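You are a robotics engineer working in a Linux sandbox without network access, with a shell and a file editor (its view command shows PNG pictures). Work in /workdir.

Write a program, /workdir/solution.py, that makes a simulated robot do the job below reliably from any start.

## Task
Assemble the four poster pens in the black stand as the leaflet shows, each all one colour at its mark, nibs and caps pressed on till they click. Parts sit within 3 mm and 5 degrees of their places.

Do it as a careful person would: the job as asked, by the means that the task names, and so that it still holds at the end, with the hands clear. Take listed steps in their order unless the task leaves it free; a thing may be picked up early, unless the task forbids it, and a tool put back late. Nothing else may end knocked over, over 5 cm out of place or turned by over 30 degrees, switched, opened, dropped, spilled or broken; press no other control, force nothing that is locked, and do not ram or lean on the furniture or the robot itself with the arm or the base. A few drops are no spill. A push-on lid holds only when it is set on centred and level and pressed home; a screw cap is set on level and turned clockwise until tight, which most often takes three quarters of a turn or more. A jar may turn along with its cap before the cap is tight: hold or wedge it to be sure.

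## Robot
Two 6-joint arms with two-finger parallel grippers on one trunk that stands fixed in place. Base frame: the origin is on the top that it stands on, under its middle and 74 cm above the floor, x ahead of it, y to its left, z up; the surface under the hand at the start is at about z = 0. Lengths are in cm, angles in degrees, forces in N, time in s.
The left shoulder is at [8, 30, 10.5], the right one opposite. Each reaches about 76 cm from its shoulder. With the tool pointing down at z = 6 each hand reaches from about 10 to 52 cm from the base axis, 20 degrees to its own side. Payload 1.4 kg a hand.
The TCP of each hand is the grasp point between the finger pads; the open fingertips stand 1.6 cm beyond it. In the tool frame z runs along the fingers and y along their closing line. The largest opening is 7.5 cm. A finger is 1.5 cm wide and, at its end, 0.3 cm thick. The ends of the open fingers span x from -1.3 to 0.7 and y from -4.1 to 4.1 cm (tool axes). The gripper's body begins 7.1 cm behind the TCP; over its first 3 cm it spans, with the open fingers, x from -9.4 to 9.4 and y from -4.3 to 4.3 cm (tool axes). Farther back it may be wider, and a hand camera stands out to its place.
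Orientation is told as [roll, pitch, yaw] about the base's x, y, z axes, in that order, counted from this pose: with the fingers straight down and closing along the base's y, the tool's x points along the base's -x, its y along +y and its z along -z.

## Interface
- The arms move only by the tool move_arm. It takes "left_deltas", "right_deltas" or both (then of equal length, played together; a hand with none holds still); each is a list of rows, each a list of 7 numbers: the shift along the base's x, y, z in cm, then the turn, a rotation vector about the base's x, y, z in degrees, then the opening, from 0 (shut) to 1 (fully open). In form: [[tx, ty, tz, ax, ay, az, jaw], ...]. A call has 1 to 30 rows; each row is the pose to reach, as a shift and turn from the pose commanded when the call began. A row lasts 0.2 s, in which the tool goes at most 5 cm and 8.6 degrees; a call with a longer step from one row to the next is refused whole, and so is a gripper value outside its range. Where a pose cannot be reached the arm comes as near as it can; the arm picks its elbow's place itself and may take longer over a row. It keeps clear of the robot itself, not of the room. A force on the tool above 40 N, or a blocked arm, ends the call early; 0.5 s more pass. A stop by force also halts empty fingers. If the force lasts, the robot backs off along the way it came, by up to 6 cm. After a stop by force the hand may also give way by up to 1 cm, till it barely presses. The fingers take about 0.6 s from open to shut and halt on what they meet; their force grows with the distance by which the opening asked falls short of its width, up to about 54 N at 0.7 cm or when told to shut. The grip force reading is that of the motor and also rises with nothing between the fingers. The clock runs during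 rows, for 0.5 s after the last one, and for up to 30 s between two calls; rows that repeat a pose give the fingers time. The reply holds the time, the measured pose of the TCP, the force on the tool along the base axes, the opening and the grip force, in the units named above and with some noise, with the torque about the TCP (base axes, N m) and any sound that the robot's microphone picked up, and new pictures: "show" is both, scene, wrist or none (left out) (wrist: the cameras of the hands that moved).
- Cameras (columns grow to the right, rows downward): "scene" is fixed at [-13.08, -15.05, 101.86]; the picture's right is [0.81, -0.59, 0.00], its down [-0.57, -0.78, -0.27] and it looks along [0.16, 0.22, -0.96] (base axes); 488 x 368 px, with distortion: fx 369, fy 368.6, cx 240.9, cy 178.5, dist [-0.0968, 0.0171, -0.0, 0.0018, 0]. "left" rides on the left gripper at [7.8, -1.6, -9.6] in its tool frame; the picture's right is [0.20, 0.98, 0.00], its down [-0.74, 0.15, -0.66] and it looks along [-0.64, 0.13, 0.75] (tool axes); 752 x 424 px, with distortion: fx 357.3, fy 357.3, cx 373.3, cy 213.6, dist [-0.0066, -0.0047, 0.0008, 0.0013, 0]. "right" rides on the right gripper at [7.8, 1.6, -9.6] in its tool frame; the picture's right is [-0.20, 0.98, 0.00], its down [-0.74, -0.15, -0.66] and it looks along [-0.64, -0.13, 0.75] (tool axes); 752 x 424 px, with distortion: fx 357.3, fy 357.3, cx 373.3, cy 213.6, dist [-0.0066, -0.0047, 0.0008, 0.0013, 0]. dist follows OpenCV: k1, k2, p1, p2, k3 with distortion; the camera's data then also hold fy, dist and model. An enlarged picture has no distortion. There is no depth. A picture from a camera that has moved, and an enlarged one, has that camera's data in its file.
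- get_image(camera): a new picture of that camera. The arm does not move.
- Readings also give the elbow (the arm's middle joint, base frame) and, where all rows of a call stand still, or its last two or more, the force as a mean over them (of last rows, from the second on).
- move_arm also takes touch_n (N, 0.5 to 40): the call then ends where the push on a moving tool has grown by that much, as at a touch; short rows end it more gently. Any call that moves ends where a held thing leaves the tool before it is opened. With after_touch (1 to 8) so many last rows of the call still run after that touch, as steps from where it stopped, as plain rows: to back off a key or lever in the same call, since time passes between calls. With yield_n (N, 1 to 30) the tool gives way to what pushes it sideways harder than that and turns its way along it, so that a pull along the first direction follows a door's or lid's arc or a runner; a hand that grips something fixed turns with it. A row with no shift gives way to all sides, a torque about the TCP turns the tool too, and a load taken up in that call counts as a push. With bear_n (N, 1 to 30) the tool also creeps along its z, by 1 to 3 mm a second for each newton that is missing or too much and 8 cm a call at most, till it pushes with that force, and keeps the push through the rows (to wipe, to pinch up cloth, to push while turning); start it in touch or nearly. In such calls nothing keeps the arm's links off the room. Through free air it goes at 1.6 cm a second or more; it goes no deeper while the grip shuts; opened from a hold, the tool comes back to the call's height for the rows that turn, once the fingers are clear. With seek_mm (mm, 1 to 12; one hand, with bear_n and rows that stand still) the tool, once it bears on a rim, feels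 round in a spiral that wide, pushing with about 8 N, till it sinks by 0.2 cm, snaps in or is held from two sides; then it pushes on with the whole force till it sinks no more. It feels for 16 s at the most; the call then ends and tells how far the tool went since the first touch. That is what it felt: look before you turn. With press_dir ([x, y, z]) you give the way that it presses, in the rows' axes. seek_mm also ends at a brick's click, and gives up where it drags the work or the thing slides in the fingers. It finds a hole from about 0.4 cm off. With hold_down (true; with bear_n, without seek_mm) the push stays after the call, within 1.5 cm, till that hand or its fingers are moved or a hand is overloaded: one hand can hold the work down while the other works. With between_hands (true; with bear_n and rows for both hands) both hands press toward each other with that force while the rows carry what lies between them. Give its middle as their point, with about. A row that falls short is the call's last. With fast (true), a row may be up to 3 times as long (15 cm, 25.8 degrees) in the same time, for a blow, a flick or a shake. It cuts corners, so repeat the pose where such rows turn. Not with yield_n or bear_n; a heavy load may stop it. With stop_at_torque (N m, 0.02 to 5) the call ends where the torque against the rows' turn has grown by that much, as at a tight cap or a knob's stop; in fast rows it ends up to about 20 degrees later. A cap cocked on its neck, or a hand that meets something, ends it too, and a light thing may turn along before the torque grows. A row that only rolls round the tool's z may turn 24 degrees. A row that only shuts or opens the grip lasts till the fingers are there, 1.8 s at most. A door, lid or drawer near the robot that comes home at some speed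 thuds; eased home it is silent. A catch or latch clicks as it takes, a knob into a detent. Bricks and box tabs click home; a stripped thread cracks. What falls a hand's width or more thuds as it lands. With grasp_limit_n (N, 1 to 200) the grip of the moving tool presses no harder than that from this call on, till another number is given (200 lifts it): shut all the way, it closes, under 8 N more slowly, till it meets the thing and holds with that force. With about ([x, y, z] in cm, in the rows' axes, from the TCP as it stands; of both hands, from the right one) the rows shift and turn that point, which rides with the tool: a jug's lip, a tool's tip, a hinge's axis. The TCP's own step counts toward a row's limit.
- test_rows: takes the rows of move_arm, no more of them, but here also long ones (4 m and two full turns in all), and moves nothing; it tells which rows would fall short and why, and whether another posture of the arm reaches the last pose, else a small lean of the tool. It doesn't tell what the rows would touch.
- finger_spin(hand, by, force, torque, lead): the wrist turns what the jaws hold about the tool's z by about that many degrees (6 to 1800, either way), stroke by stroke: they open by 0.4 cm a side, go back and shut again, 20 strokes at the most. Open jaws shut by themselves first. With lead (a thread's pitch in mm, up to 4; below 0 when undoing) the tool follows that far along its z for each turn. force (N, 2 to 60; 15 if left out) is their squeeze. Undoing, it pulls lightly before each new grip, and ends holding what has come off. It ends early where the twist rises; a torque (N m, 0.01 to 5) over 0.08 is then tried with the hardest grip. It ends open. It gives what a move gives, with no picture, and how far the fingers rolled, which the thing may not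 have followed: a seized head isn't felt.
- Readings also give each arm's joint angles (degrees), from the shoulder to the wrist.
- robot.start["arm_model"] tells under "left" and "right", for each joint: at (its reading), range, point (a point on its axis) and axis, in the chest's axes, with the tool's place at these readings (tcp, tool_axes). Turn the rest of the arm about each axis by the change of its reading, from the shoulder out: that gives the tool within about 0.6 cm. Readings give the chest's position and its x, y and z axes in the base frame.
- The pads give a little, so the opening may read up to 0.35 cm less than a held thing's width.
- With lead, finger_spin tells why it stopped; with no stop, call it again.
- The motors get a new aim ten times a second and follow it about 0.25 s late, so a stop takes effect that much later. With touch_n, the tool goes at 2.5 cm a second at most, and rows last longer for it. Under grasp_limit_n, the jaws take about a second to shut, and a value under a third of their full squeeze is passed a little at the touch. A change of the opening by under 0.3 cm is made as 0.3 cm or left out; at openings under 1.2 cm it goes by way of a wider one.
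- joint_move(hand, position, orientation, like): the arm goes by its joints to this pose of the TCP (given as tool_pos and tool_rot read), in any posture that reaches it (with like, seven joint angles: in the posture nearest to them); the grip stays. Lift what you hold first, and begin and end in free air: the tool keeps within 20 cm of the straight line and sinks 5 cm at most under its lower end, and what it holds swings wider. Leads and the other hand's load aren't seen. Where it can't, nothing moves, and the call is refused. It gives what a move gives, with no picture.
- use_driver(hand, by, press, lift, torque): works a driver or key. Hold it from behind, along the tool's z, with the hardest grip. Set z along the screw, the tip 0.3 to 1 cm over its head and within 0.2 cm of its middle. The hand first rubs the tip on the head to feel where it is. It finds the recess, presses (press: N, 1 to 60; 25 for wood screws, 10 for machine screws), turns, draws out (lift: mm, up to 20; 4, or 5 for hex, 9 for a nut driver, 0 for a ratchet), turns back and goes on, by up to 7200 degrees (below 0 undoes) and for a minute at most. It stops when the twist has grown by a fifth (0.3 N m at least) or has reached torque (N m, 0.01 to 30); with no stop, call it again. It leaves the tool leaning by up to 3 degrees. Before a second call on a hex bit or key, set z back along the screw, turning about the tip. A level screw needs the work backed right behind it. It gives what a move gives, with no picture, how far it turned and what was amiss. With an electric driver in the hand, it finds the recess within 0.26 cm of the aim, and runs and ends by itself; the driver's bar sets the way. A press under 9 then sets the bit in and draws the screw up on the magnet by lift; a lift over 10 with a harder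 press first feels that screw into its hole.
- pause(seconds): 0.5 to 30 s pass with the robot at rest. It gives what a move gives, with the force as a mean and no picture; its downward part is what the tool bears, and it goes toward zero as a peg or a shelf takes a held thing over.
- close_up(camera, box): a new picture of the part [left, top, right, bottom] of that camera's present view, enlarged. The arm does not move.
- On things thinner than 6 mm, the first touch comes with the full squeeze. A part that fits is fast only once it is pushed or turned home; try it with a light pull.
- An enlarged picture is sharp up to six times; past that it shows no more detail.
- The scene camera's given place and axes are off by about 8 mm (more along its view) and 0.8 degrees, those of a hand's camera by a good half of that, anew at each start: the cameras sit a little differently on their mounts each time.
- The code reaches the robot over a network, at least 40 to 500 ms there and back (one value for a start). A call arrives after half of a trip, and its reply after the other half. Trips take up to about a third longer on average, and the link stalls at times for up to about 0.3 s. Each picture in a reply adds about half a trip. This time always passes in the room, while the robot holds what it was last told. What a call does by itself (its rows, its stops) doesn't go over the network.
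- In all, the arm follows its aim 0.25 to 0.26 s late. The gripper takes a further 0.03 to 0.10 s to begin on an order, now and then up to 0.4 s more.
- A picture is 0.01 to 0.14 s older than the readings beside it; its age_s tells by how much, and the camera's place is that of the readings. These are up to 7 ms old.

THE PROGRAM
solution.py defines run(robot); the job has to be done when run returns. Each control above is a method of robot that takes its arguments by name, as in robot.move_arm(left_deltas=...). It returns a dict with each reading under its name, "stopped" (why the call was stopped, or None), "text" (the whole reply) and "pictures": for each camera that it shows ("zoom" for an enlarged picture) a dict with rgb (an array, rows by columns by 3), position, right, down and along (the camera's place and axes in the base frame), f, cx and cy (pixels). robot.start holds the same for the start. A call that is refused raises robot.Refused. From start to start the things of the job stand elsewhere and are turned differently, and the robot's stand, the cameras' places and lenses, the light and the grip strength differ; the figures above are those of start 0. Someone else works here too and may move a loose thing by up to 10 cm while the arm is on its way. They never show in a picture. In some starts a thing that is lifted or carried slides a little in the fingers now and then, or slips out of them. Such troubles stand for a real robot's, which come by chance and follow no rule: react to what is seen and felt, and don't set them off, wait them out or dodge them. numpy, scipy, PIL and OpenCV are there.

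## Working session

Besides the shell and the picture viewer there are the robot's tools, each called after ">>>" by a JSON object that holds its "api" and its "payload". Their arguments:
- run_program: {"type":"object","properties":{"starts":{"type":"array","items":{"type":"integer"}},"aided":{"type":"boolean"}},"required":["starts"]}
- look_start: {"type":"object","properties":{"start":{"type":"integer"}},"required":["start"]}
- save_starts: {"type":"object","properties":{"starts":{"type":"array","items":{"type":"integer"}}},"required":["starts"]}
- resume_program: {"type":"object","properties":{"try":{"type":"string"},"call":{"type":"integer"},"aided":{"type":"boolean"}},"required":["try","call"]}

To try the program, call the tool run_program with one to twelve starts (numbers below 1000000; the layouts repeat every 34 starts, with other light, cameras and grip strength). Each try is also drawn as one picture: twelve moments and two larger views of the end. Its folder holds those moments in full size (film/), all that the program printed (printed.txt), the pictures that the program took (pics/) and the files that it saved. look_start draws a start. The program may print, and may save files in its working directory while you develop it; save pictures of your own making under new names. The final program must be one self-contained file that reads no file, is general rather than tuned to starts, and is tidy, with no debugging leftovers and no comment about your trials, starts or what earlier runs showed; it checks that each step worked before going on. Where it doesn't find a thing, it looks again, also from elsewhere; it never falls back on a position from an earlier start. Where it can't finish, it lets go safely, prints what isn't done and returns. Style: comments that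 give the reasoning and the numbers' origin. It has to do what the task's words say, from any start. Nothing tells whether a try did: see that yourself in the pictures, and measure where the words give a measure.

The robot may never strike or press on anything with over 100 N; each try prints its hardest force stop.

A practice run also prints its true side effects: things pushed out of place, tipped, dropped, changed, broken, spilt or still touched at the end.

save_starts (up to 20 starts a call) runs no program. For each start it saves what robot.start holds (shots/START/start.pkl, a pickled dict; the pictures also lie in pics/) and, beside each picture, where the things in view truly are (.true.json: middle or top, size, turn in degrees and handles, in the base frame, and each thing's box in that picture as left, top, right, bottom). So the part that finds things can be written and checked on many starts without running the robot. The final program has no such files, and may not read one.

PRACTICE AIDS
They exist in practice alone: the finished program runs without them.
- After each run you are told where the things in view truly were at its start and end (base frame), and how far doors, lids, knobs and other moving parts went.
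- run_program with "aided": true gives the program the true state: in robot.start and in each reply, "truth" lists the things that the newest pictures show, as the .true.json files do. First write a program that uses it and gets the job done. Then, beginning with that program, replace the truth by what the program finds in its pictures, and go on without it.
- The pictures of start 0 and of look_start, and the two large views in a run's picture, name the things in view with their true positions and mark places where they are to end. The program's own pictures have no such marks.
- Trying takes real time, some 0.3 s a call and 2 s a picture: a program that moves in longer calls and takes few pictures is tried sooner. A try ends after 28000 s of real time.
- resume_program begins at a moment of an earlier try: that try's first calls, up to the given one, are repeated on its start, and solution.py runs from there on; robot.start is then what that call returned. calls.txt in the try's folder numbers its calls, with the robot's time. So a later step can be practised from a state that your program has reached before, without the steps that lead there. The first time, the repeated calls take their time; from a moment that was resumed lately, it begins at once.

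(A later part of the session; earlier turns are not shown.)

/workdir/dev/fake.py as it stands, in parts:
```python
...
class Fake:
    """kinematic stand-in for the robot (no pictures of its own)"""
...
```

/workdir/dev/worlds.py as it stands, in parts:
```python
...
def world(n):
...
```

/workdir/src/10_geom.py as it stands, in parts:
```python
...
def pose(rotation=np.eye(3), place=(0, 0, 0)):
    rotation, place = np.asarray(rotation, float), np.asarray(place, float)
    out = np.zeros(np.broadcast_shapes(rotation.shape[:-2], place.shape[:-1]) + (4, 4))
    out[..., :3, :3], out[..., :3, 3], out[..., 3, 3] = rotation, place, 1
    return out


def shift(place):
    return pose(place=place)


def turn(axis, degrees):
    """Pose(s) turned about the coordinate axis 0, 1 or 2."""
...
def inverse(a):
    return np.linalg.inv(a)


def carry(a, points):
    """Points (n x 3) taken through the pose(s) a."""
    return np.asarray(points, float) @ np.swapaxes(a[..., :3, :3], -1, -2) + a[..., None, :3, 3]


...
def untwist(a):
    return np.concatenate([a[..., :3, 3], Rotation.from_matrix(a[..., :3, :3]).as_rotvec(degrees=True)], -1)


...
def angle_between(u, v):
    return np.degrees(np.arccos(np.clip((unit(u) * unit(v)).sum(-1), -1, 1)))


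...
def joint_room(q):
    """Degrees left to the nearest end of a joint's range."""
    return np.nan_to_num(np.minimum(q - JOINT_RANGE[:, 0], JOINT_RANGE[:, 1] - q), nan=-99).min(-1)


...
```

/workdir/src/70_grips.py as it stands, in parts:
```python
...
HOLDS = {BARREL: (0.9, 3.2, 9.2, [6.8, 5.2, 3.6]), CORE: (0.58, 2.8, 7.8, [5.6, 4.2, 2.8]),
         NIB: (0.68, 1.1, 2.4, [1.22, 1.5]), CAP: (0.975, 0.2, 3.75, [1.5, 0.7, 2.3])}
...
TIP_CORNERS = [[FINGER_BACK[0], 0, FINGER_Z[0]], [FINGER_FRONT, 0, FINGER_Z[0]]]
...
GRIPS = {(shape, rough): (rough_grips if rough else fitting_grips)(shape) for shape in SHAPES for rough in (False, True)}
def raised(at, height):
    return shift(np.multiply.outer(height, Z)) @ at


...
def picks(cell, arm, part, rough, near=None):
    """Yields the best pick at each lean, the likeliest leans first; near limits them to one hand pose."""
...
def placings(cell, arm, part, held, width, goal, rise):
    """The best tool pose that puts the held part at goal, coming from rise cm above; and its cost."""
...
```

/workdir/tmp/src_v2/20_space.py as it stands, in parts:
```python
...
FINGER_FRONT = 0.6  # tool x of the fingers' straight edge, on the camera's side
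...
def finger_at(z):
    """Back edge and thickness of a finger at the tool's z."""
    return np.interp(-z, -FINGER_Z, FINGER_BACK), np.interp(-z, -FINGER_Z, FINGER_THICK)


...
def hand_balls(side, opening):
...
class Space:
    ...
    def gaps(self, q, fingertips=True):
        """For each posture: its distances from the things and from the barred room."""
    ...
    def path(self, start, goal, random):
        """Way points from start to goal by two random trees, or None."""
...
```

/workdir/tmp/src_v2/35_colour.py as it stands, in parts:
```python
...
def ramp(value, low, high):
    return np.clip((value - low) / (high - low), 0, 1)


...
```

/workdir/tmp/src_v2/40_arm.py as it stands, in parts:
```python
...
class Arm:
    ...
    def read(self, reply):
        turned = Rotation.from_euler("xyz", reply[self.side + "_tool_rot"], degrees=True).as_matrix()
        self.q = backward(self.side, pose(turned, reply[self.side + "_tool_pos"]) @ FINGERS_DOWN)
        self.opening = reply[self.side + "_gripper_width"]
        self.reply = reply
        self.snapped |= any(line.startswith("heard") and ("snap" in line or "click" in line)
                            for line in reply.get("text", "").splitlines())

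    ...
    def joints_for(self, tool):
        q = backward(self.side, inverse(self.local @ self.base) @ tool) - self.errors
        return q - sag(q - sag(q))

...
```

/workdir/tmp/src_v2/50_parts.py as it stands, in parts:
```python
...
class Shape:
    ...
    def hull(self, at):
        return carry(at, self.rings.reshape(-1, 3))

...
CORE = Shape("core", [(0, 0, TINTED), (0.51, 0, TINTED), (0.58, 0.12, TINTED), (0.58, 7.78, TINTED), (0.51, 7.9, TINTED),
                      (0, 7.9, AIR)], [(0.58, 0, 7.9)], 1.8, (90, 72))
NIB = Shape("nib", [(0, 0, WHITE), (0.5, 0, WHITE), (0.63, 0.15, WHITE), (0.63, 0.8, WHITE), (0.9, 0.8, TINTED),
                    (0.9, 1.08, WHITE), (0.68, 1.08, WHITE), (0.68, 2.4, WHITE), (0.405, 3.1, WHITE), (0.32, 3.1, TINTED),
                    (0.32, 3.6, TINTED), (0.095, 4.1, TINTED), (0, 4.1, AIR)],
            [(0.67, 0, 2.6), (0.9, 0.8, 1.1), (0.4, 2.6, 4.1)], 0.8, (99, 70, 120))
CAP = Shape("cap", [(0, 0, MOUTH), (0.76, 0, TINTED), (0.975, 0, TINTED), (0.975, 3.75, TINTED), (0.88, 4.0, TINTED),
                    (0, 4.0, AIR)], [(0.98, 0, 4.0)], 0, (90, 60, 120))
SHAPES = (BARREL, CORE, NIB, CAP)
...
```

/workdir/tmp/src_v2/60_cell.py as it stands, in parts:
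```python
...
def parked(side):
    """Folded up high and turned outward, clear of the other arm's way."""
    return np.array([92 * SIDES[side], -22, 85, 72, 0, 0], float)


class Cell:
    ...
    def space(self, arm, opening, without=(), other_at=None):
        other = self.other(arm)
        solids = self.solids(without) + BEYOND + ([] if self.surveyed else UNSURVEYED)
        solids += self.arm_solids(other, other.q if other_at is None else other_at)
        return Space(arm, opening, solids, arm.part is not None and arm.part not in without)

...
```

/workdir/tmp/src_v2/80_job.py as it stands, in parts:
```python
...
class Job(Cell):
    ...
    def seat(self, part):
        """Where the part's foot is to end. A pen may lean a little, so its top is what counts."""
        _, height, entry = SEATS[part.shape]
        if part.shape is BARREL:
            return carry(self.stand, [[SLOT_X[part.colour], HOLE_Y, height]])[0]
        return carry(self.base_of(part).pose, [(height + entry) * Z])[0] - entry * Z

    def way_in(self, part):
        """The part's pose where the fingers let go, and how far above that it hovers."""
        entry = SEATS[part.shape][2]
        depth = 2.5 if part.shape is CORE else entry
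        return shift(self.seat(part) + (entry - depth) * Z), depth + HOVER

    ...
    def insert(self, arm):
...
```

```bash
cd /workdir && cat > tmp/p6.py <<'E'
exec(open('/workdir/dev/worlds.py').read())
cell=world(21);print(cell.stand[:3,3],np.degrees(np.arctan2(cell.stand[1,0],cell.stand[0,0])),cell.leaflet.middle)
for shape in SHAPES:
  for c in range(4):
    p=cell.parts[shape,c]
    if shape in(CORE,CAP) and c in (0,2):
        goal,rise=cell.way_in(p);print(p.name,p.pose[:3,3],goal[:3,3],rise)
        for arm in cell.arms:
            pk=list(picks(cell,arm,p,False));print(arm.side,'picks',[(int(k.lean),round(k.cost,1)) for k in pk])
            G,L,W,C=GRIPS[shape,False];row=[]
            for lean in sorted(set(L)):
                k=np.flatnonzero(L==lean);k=k[C[k].argmin()];t,cst=placings(cell,arm,p,inverse(G[k]),W[k],goal,rise);row.append('%d:%.1f'%(lean,cst))
            print('  place',' '.join(row))
    p.pose=shift(cell.seat(p));p.fitted=True
E
python3 tmp/p6.py; sed -n 1,30p dev/chk.py
```

```text
[22.47 32.27  0.  ] 3.1124265862204767 [44.99 32.23 10.94]
red core [16.34 58.1   0.6 ] [14.96 32.27  7.7 ] 4.3
left picks [(13, np.float64(0.2)), (7, np.float64(0.3)), (1, np.float64(0.5)), (19, np.float64(0.6)), (-5, np.float64(0.7)), (-11, np.float64(0.9)), (25, np.float64(1.0)), (-17, np.float64(1.1)), (-23, np.float64(1.3)), (31, np.float64(1.4)), (-29, np.float64(1.5)), (-35, np.float64(1.8)), (37, np.float64(1.9)), (-41, np.float64(1.9)), (-47, np.float64(2.1)), (43, np.float64(2.3)), (-53, np.float64(2.3)), (-59, np.float64(2.6)), (49, np.float64(2.8)), (-65, np.float64(2.9)), (55, np.float64(3.2)), (-71, np.float64(4.4))]
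  place -89:inf -83:inf -77:inf -71:inf -65:inf -59:inf -53:inf -47:inf -41:inf -35:inf -29:inf -23:inf -17:inf -11:inf -5:inf 1:inf 7:inf 13:inf 19:inf 25:inf 31:inf 37:inf 43:inf 49:inf 55:inf 61:inf 67:inf 73:inf 79:inf 85:inf 91:inf
right picks []
  place -89:inf -83:inf -77:inf -71:inf -65:inf -59:inf -53:inf -47:inf -41:inf -35:inf -29:inf -23:inf -17:inf -11:inf -5:inf 1:inf 7:inf 13:inf 19:inf 25:inf 31:inf 37:inf 43:inf 49:inf 55:inf 61:inf 67:inf 73:5.7 79:5.4 85:5.6 91:8.7
green core [16.31 63.1   0.6 ] [24.94 32.81  7.7 ] 4.3
left picks [(13, np.float64(0.4)), (7, np.float64(0.6)), (19, np.float64(0.9)), (1, np.float64(0.9)), (-5, np.float64(0.9)), (-11, np.float64(1.1)), (25, np.float64(1.2)), (-17, np.float64(1.3)), (-23, np.float64(1.5)), (31, np.float64(1.7)), (-29, np.float64(1.8)), (-35, np.float64(2.0)), (37, np.float64(2.2)), (-41, np.float64(2.2)), (-47, np.float64(2.4)), (43, np.float64(2.6)), (-53, np.float64(2.6)), (-59, np.float64(2.8)), (49, np.float64(3.0)), (-65, np.float64(3.2)), (55, np.float64(3.4)), (-71, np.float64(4.6))]
  place -89:inf -83:inf -77:6.6 -71:3.9 -65:2.6 -59:1.8 -53:1.6 -47:1.5 -41:1.4 -35:1.5 -29:3.7 -23:4.5 -17:inf -11:inf -5:inf 1:inf 7:4.3 13:1.3 19:0.9 25:0.3 31:0.1 37:0.4 43:0.7 49:0.8 55:1.0 61:1.3 67:1.5 73:2.6 79:inf 85:inf 91:inf
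right picks []
  place -89:inf -83:inf -77:inf -71:inf -65:inf -59:inf -53:inf -47:inf -41:inf -35:inf -29:inf -23:inf -17:inf -11:inf -5:inf 1:inf 7:inf 13:inf 19:inf 25:inf 31:inf 37:inf 43:inf 49:inf 55:inf 61:2.7 67:2.7 73:2.7 79:2.8 85:3.2 91:8.5
red cap [21.68 16.01  1.4 ] [14.96 32.27 10.48] 4.8
left picks [(13, np.float64(0.1)), (7, np.float64(0.3)), (19, np.float64(0.3)), (1, np.float64(0.5)), (25, np.float64(0.5)), (-5, np.float64(0.7)), (31, np.float64(0.7)), (-11, np.float64(0.9)), (37, np.float64(0.9)), (-17, np.float64(1.1)), (43, np.float64(1.1)), (-23, np.float64(1.3)), (49, np.float64(1.3)), (-29, np.float64(1.5)), (55, np.float64(1.8)), (-35, np.float64(2.1)), (-41, np.float64(2.6)), (-47, np.float64(3.2))]
  place -89:inf -83:inf -77:inf -71:inf -65:inf -59:inf -53:inf -47:inf -41:inf -35:inf -29:inf -23:inf -17:inf -11:inf -5:inf 1:inf 7:inf 13:inf 19:inf 25:inf 31:inf 37:inf 43:inf 49:inf 55:inf 61:inf 67:inf 73:inf 79:inf 85:inf 91:inf
right picks [(19, np.float64(1.3)), (25, np.float64(1.5)), (31, np.float64(1.7)), (13, np.float64(1.9)), (37, np.float64(1.9)), (43, np.float64(2.1)), (49, np.float64(3.2)), (55, np.float64(4.0)), (-11, np.float64(4.2))]
  place -89:inf -83:inf -77:inf -71:inf -65:inf -59:inf -53:inf -47:inf -41:inf -35:inf -29:inf -23:inf -17:inf -11:inf -5:inf 1:inf 7:inf 13:inf 19:inf 25:inf 31:inf 37:inf 43:inf 49:inf 55:inf 61:inf 67:7.9 73:7.5 79:7.5 85:7.9 91:7.1
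green cap [33.54  3.8   1.07] [24.94 32.81 10.48] 4.8
left picks [(91, np.float64(5.9)), (85, np.float64(5.9)), (79, np.float64(6.1))]
  place -89:inf -83:inf -77:inf -71:inf -65:inf -59:inf -53:10.2 -47:8.7 -41:8.7 -35:7.7 -29:6.9 -23:6.4 -17:7.0 -11:inf -5:inf 1:inf 7:2.8 13:1.1 19:0.7 25:0.3 31:0.0 37:0.9 43:1.8 49:3.0 55:8.4 61:inf 67:inf 73:inf 79:inf 85:inf 91:inf
right picks [(-47, np.float64(8.0)), (-53, np.float64(7.8)), (-59, np.float64(7.8)), (-65, np.float64(7.4)), (-71, np.float64(7.6)), (-77, np.float64(7.2)), (-83, np.float64(7.1)), (-89, np.float64(7.1))]
  place -89:inf -83:inf -77:inf -71:inf -65:inf -59:inf -53:inf -47:inf -41:inf -35:inf -29:inf -23:inf -17:inf -11:inf -5:inf 1:inf 7:inf 13:inf 19:inf 25:inf 31:inf 37:inf 43:inf 49:inf 55:inf 61:3.3 67:2.9 73:2.9 79:2.9 85:2.9 91:3.1
exec(open('/workdir/dev/ana.py').read())
nm={'barrel':'pen barrel','core':'ink core','nib':'pen nib','cap':'pen cap'}
def topmap(cell,y0,s=9,label=''):
    im=np.full((int(38*s),int(52*s),3),200,np.uint8)
    px=lambda P:np.int32(np.c_[(y0+52-np.asarray(P)[:,1])*s,(38-np.asarray(P)[:,0])*s]*8)
    def poly(P,c): cv2.fillConvexPoly(im,cv2.convexHull(px(P)),c,cv2.LINE_AA,3)
    for b in cell.solids(cell.parts.values()):
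        if isinstance(b,Box):
            C=carry(b.pose,grid(*[[-1,1]]*3)*b.half)
            poly(C if b is not cell.leaflet else C[np.argsort(C[:,2])[:4]],(255,255,255) if b is cell.leaflet else (110,160,200) if any(b is r.solid for r in cell.racks) else (70,70,70))
        elif b.half<20: poly(circle(b.middle,b.radius,20)[0],(70,100,130) if b.radius<1 else (40,40,40))
    for p in cell.parts.values():
        if p.pose is None: continue
        col=[(0,0,220),(0,210,230),(0,150,0),(220,80,0)][p.colour]
        for k in range(len(p.shape.z)-1): poly(carry(p.pose,p.shape.rings[k:k+2].reshape(-1,3)),(245,245,245) if p.shape.looks[k]==WHITE else col)
        if p.shape is CAP and p.pose[2,2]<.9: poly(carry(p.pose,p.shape.rings[2]*[.8,.8,1]+np.array([[0,0,.25*(k%2)] for k in range(16)])),(0,0,0))
    cv2.putText(im,label,(4,18),0,.6,(0,0,0),2);return im
if __name__=='__main__' and sys.argv[0].endswith('chk.py'):
  out=[]
  for f in sum([sorted(glob.glob('/workdir/runs/%03d_*/state.pkl'%int(r)),key=lambda f:int(f.split('start')[1].split('/')[0])) for r in sys.argv[1:]],[]):
    cell,D=load(f);E=[];n=f.split('start')[1].split('/')[0];msg=[]
    for p in cell.parts.values():
        t=cell.truth.get(COLOURS[p.colour]+' '+nm[p.shape.name])
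        if p.pose is None: msg.append('MISSING '+p.name)
        elif t: E.append((p.name,carry(p.pose,[p.shape.length/2*Z])[0]-t['centre'],angle_between(p.pose[:3,2],Z)-t['tilt']))
    if not E: continue
    m=np.median([e[1] for e in E],0)
    print(n,m.round(1),msg,[(e[0],(e[1]-m).round(1).tolist(),round(e[2])) for e in E if (length(e[1]-m)>.6 and not('nib' in e[0] and length(e[1]-m)<.9)) or abs(e[2])>7])
    low=min(r.top[1,3] for r in cell.racks);out.append(topmap(cell,low-19,label=n))
  mont(out,4,1,out='/workdir/tmp/a.png')
```

View /workdir/shots/21/pics/000_scene.png

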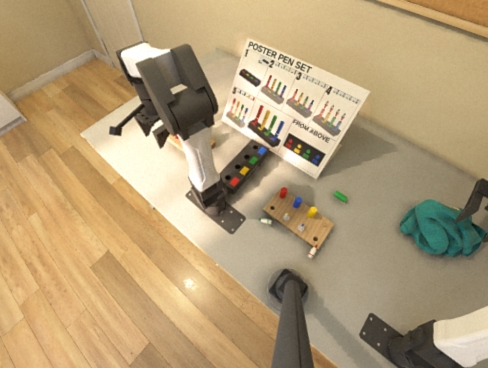

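```bash
cd /workdir && cat > tmp/p6.py <<'E'
exec(open('/workdir/dev/worlds.py').read())
cell=world(21);arm=cell.arms[0];print(arm.errors,untwist(arm.base))
for shape in SHAPES:
  for c in range(4):
    p=cell.parts[shape,c]
    if c==0:
        goal,rise=cell.way_in(p);print(p.name,p.pose[:3,3],goal[:3,3],rise)
        G,L,W,C=GRIPS[shape,False];row=[]
        for lean in sorted(set(L))[::2]:
          best=None
          for k in np.flatnonzero(L==lean)[np.argsort(C[L==lean])][::3]:
            tools=goal@turn(2,np.arange(0,360,5))@G[k];q=arm.joints_for(raised(tools[:,None],np.array([0,rise/2,rise])));room=joint_room(q).min(1)
            pen=[o for o in cell.parts.values() if o.colour==0 and o.fitted];sp=cell.space(arm,W[k]+1,[p]+pen,other_at=parked('right'))
            ok=room>0
            if not ok.any(): r=(-9+room.max()/100,room.max(),0,0,k,0)
            else:
                g=sp.gaps(q[ok].reshape(-1,6)).reshape(-1,3,2).min(1);j=g.min(1).argmax();r=(g[j].min(),room[ok][j],*g[j],k,q[ok][j,2])
            best=r if best is None or r[0]>best[0] else best
          print('  ',lean,'room %.1f things %.1f barred %.1f'%best[1:4],'cost %.1f'%C[best[4]],np.round(best[5]))
    p.pose=shift(cell.seat(p));p.fitted=True
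E
python3 tmp/p6.py; python3 -c "
import sys;sys.path.insert(0,'dev');import fake
m=fake.Fake(21).start['arm_model']['left'];print([j['range'] for j in m['joints']] if 'joints' in m else m)"
```

```text
[ 0.53  0.24  0.97  0.9   0.45 -2.88] [ 0.93 -0.4  -0.13 -0.03 -1.11  0.  ]
red barrel [21.58 53.13  0.6 ] [14.96 32.27  1.  ] 4.5
   -89.0 room 0.2 things -8.1 barred -8.1 cost 6.2 [101.  37. 141.  88. -29.   5.]
   -77.0 room 0.4 things -4.2 barred -7.4 cost 5.3 [101.  24. 142.  88. -27.  11.]
   -65.0 room 1.0 things -1.3 barred -5.9 cost 4.1 [-75.   6. 147.  87.  27. -12.]
   -53.0 room -0.1 things 0.0 barred 0.0 cost 3.7 0
   -41.0 room 0.0 things 0.9 barred -1.1 cost 3.1 [-42. -10. 137.  88.  20. -24.]
   -29.0 room 1.0 things 0.9 barred 1.0 cost 2.7 [ 62. -16. 133.  87. -15.  33.]
   -17.0 room 3.0 things 0.9 barred 1.9 cost 2.3 [ 35. -18. 128.  85.  -5.  21.]
   -5.0 room 0.1 things 3.0 barred 3.0 cost 1.6 [ 28. -26. 122.  88.  -1.  19.]
   7.0 room 3.5 things 3.0 barred 3.0 cost 0.9 [ 23. -37. 124.  85.   3.  24.]
   19.0 room 1.3 things 0.5 barred 0.4 cost 1.5 [ 23. -44. 126.  87. -16. -54.]
   31.0 room 1.2 things -0.6 barred -1.4 cost 2.1 [ 51. -55. 133.  87. -28. -61.]
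   43.0 room -9.9 things 0.0 barred 0.0 cost 3.1 0
red core [16.34 58.1   0.6 ] [14.96 32.27  7.7 ] 4.3
   -89.0 room -7.2 things 0.0 barred 0.0 cost 6.0 0
   -77.0 room -13.6 things 0.0 barred 0.0 cost 5.9 0
   -65.0 room -15.6 things 0.0 barred 0.0 cost 5.5 0
   -53.0 room -15.5 things 0.0 barred 0.0 cost 3.7 0
   -41.0 room -14.3 things 0.0 barred 0.0 cost 4.8 0
   -29.0 room -12.3 things 0.0 barred 0.0 cost 4.4 0
   -17.0 room -9.3 things 0.0 barred 0.0 cost 3.4 0
   -5.0 room -5.1 things 0.0 barred 0.0 cost 1.9 0
   7.0 room -0.4 things 0.0 barred 0.0 cost 1.8 0
   19.0 room 0.8 things 0.8 barred 2.2 cost 4.0 [ 18. -43. 120.  87. -13. -39.]
   31.0 room 0.3 things 0.0 barred 1.9 cost 2.5 [ 40. -49. 124.  88. -26. -54.]
   43.0 room -4.0 things 0.0 barred 0.0 cost 2.8 0
   55.0 room -31.7 things 0.0 barred 0.0 cost 3.3 0
   67.0 room -39.4 things 0.0 barred 0.0 cost 3.7 0
   79.0 room -50.4 things 0.0 barred 0.0 cost 4.0 0
   91.0 room -58.4 things 0.0 barred 0.0 cost 5.0 0
red nib [11.4  -0.37  0.52] [14.96 32.27  9.4 ] 2.6
   -83.0 room -5.3 things 0.0 barred 0.0 cost 5.9 0
   -71.0 room -10.3 things 0.0 barred 0.0 cost 5.0 0
   -59.0 room -11.4 things 0.0 barred 0.0 cost 5.1 0
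   -47.0 room -10.9 things 0.0 barred 0.0 cost 3.0 0
   -35.0 room -9.7 things 0.0 barred 0.0 cost 3.6 0
   -23.0 room -7.4 things 0.0 barred 0.0 cost 3.1 0
   -11.0 room -4.2 things 0.0 barred 0.0 cost 1.9 0
   1.0 room 0.0 things 2.4 barred 2.9 cost 1.4 [ 22. -31. 121.  88.   0.  15.]
   13.0 room 0.1 things 1.9 barred 3.0 cost 2.5 [ 19. -41. 122.  88.   9.  47.]
   25.0 room 0.5 things 0.4 barred 3.0 cost 2.9 [ 33. -48. 125.  87. -21. -54.]
   37.0 room -0.3 things 0.0 barred 0.0 cost 3.3 0
   49.0 room -25.7 things 0.0 barred 0.0 cost 3.0 0
   61.0 room -31.7 things 0.0 barred 0.0 cost 3.8 0
   73.0 room -45.6 things 0.0 barred 0.0 cost 4.5 0
   85.0 room -54.7 things 0.0 barred 0.0 cost 4.5 0
red cap [21.68 16.01  1.4 ] [14.96 32.27 10.48] 4.8
   -89.0 room -11.5 things 0.0 barred 0.0 cost 6.1 0
   -77.0 room -18.0 things 0.0 barred 0.0 cost 3.7 0
   -65.0 room -19.0 things 0.0 barred 0.0 cost 3.3 0
   -53.0 room -18.4 things 0.0 barred 0.0 cost 2.9 0
   -41.0 room -17.0 things 0.0 barred 0.0 cost 2.1 0
   -29.0 room -15.0 things 0.0 barred 0.0 cost 2.2 0
   -17.0 room -12.1 things 0.0 barred 0.0 cost 1.6 0
   -5.0 room -7.7 things 0.0 barred 0.0 cost 0.9 0
   7.0 room -3.0 things 0.0 barred 0.0 cost 0.5 0
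   19.0 room 0.3 things 0.2 barred 2.6 cost 2.1 [ 15. -43. 115.  88.   5.  16.]
   31.0 room 0.2 things -0.7 barred 0.1 cost 1.1 [ 39. -51. 120.  88. -23. -43.]
   43.0 room -5.0 things 0.0 barred 0.0 cost 1.5 0
   55.0 room -34.0 things 0.0 barred 0.0 cost 1.7 0
   67.0 room -39.8 things 0.0 barred 0.0 cost 2.1 0
   79.0 room -50.4 things 0.0 barred 0.0 cost 3.3 0
   91.0 room -58.4 things 0.0 barred 0.0 cost 5.0 0
{'at': [-78.73, 1.04, 0.0, 105.08, 73.97, 90.41, -78.49], 'range': [[-148.0, 173.0], [-88.0, 118.0], [0.0, 0.0], [2.0, 175.0], [-88.0, 88.0], [2.0, 178.0], [-118.0, 118.0]], 'point': [[6.0, 30.0, -4.09], [6.39, 31.96, 0.0], [6.39, 31.96, 0.0], [6.49, 32.43, 26.4], [11.41, 57.15, 25.36], [12.18, 61.01, 17.96], [11.38, 57.13, 14.43]], 'axis': [[0.0, 0.0, -1.0], [-0.9807, 0.1955, 0.0], [0.0, 0.0, 0.0], [-0.9807, 0.1955, 0.0], [-0.9807, 0.1955, 0.0], [0.1955, 0.9807, -0.0015], [0.0073, 0.0001, 1.0]], 'slides': [False, False, False, False, False, False, False], 'tcp': [6.89, 57.12, 1.36], 'tool_axes': [[-1.0, -0.0041, 0.0073], [-0.0041, 1.0, 0.0], [-0.0073, -0.0001, -1.0]]}
```

```bash
cd /workdir && cat > tmp/p7.py <<'E'
exec(open('/workdir/dev/worlds.py').read())
for shape,tilt in ((NIB,100),(CAP,90)):
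  G,L,W,C=GRIPS[shape,False];at=turn(1,tilt);at=raised(at,-shape.hull(at)[:,2].min());_,low,high,_=HOLDS[shape]
  for lean in sorted(set(L)):
    rows=np.flatnonzero(L==lean);best=None
    for spin in (0,180):
        T=at@turn(2,spin)@G[rows];tips=carry(T,TIP_CORNERS)[...,2].min(1);ok=(tips>.07)&(T[:,2,2]<-.3)
        if ok.any():
            k=np.flatnonzero(ok)[C[rows][ok].argmin()];x,_,z=carry(inverse(G[rows[k]]),np.linspace(low,high,60)[:,None]*Z).T
            ins=np.min([1.6-z,z+2,FINGER_FRONT-x,.75*(x-finger_at(z)[0])],0);f=inverse(G[rows[k]])[:3,3];xs,_,zs=carry(inverse(G[rows[k]]),[-1.5*Z])[0]
            H=hand_balls('left',2.5);H=H[H[:,2]<-1.5]
            print(shape.name,int(lean),'cost %.1f less lean %.1f contact %.2f len %.2f tips %.2f sight %d handtilt %d body %.1f'%(C[rows[k]],C[rows[k]]-abs(lean-13)/30,ramp(ins,0,.45).mean()*(high-low),(ins>0).mean()*(high-low),tips[k],np.degrees(np.arctan2(7.8-xs,9.6+zs)),angle_between(T[k,:3,2],-Z),(carry(T[k],H[:,:3])[:,2]-H[:,3]).min()),f.round(1))
E
python3 tmp/p7.py | awk 'NR%2'; grep -h -A14 "plan.*nib.*lean -*[4-9][0-9]" runs/02[0-4]_*/log.txt | grep -v miss | cut -c1-130 | head -70
```

```text
nib -71 cost 5.4 less lean 2.6 contact 0.39 len 0.84 tips 0.12 sight 43 handtilt 29 body 3.5 [-2.2  0.   2. ]
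nib -59 cost 5.1 less lean 2.7 contact 0.35 len 0.80 tips 0.19 sight 40 handtilt 40 body 2.2 [-1.7  0.   2.4]
nib -47 cost 4.3 less lean 2.3 contact 0.48 len 0.89 tips 0.13 sight 37 handtilt 53 body -0.9 [-1.4  0.   2.6]
nib -35 cost 3.6 less lean 2.0 contact 0.60 len 0.93 tips 0.09 sight 35 handtilt 65 body -4.0 [-1.1  0.   2.8]
nib 31 cost 2.4 less lean 1.8 contact 0.64 len 0.91 tips 0.15 sight 24 handtilt 69 body -5.4 [0.8 0.  2.9]
nib 43 cost 2.9 less lean 1.9 contact 0.63 len 0.93 tips 0.08 sight 22 handtilt 56 body -3.4 [1.2 0.  2.7]
nib 55 cost 3.5 less lean 2.1 contact 0.55 len 0.93 tips 0.15 sight 21 handtilt 45 body -1.1 [1.5 0.  2.4]
nib 67 cost 3.4 less lean 1.6 contact 0.73 len 1.15 tips 0.13 sight 20 handtilt 32 body 1.2 [1.7 0.  2. ]
nib 79 cost 3.4 less lean 1.2 contact 0.87 len 1.10 tips 0.13 sight 21 handtilt 21 body 2.5 [1.9 0.  1.5]
nib 91 cost 3.6 less lean 1.0 contact 0.94 len 1.15 tips 0.13 sight 22 handtilt 8 body 3.4 [1.8 0.  1. ]
cap -83 cost 3.6 less lean 0.4 contact 1.32 len 1.77 tips 0.12 sight 48 handtilt 6 body 4.0 [-3.2  0.   1.2]
cap -71 cost 3.3 less lean 0.5 contact 1.18 len 1.66 tips 0.12 sight 44 handtilt 18 body 3.8 [-2.7  0.   1.8]
cap -59 cost 2.9 less lean 0.5 contact 1.10 len 1.60 tips 0.13 sight 41 handtilt 30 body 3.5 [-2.2  0.   2.3]
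cap -47 cost 2.8 less lean 0.8 contact 1.01 len 1.60 tips 0.15 sight 38 handtilt 42 body 1.7 [-1.7  0.   2.6]
cap -35 cost 2.4 less lean 0.8 contact 1.00 len 1.66 tips 0.18 sight 35 handtilt 54 body -1.3 [-1.3  0.   3. ]
cap -23 cost 1.5 less lean 0.3 contact 1.50 len 2.13 tips 0.12 sight 33 handtilt 67 body -4.5 [-1.   0.   3.1]
cap 25 cost 0.5 less lean 0.1 contact 1.89 len 2.13 tips 0.09 sight 23 handtilt 65 body -4.8 [1.  0.  3.1]
cap 37 cost 1.0 less lean 0.2 contact 1.83 len 2.13 tips 0.16 sight 22 handtilt 53 body -2.6 [1.4 0.  2.9]
cap 49 cost 1.3 less lean 0.1 contact 1.92 len 2.25 tips 0.13 sight 20 handtilt 41 body -0.4 [1.7 0.  2.6]
cap 61 cost 1.8 less lean 0.2 contact 1.85 len 2.13 tips 0.12 sight 19 handtilt 28 body 1.8 [2.  0.  2.1]
cap 73 cost 2.2 less lean 0.2 contact 1.69 len 2.07 tips 0.12 sight 19 handtilt 17 body 2.8 [2.2 0.  1.6]
cap 85 cost 2.7 less lean 0.3 contact 1.50 len 2.07 tips 0.14 sight 21 handtilt 4 body 3.7 [2.2 0.  1. ]
plan blue nib left lean -77 open 2.21 cost 8.94 11.76 [-2.47  0.    1.74]
anchor rack f0.96 n46 [ 0.27  0.05  0.26 -0.22 -0.35 -0.24]
inspect #68 blue nib m0.74 f0.81 n161 [ 10.35 -15.58   1.15] tilt 97.8
   rested [-0.08 -0.1  -0.11]
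pick open 2.06 cost 10.52
grip 1.24 25.6 [ 0.07 -0.02  0.12]
TROUBLE the left arm found no free way
TROUBLE the left arm found no free way
put down blue nib [10.    3.98  1.36] [ 0.    0.99 -0.16] 5.85
plan blue nib left lean -59 open 2.66 cost 4.10 4.76 [-1.88  0.    2.24]
anchor stand f0.73 n62 [-0.11 -0.3  -0.01  0.11  0.13 -0.03]
inspect #69 blue nib m0.90 f0.96 n163 [9.41 4.16 1.2 ] tilt 98.8
   rested [ 0.03 -0.27 -0.14]
pick open 2.66 cost 4.95
  TEXT left hand out of reach, approached as far as the arm can: row 1 (row 1: the arm would meet the robot's body; short by 0.5 c
STOP ["left hand out of reach, approached as far as the arm can: row 1 (row 1: the arm would meet the robot's body; short by 0.5 c
TROUBLE the left arm was stopped
plan blue nib left lean -59 open 2.66 cost 6.22 6.88 [-1.8   0.    2.33]
resync [ 0.01  0.    0.38 -0.22 -0.11 -0.1 ]
anchor stand f0.77 n56 [-0.17 -0.25 -0.01 -0.01  0.21  0.04]
inspect #70 blue nib m0.82 f0.91 n160 [9.39 4.23 1.21] tilt 98.8
   rested [ 0.01 -0.31 -0.15]
pick open 2.66 cost 4.73
  TEXT left hand out of reach, approached as far as the arm can: row 1 (row 1: the arm would meet the robot's body; short by 0.5 c
STOP ["left hand out of reach, approached as far as the arm can: row 1 (row 1: the arm would meet the robot's body; short by 0.5 c
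TROUBLE the left arm was stopped
plan blue nib left lean -59 open 2.66 cost 7.72 8.39 [-1.8   0.    2.33]
resync [ 0.09 -0.08  0.37 -0.34 -0.15  0.01]
anchor stand f0.71 n56 [-0.09 -0.13  0.01 -0.03  0.26  0.03]
inspect #71 blue nib m0.88 f0.96 n161 [9.53 4.1  1.19] tilt 98.8
   rested [ 0.01 -0.27 -0.13]
pick open 2.66 cost 4.72
  TEXT left hand out of reach, approached as far as the arm can: row 1 (row 1: the arm would meet the robot's body; short by 0.4 c
STOP ["left hand out of reach, approached as far as the arm can: row 1 (row 1: the arm would meet the robot's body; short by 0.4 c
TROUBLE the left arm was stopped
plan blue nib left lean -59 open 2.66 cost 9.22 9.91 [-1.8   0.    2.33]
resync [-0.06  0.24  0.26 -0.25  0.06  0.  ]
anchor stand f0.73 n56 [-0.16 -0.25  0.01  0.    0.18 -0.05]
inspect #72 blue nib m0.83 f0.91 n161 [9.43 4.19 1.2 ] tilt 98.8
   rested [ 0.01 -0.29 -0.15]
pick open 2.66 cost 4.72
  TEXT left hand out of reach, approached as far as the arm can: row 1 (row 1: the arm would meet the robot's body; short by 0.5 c
STOP ["left hand out of reach, approached as far as the arm can: row 1 (row 1: the arm would meet the robot's body; short by 0.5 c
TROUBLE the left arm was stopped
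STAGE DONE nib 1250.2 1008.0
plan red cap left lean 19 open 3.25 cost 0.68 0.84 [ 0.84 -0.    3.11]
resync [ 0.16 -0.3   0.25 -0.22  0.18  0.14]
anchor rack f0.83 n118 [-0.26  0.11  0.4   0.28 -0.73  0.09]
   flip 0.99 0.58
```

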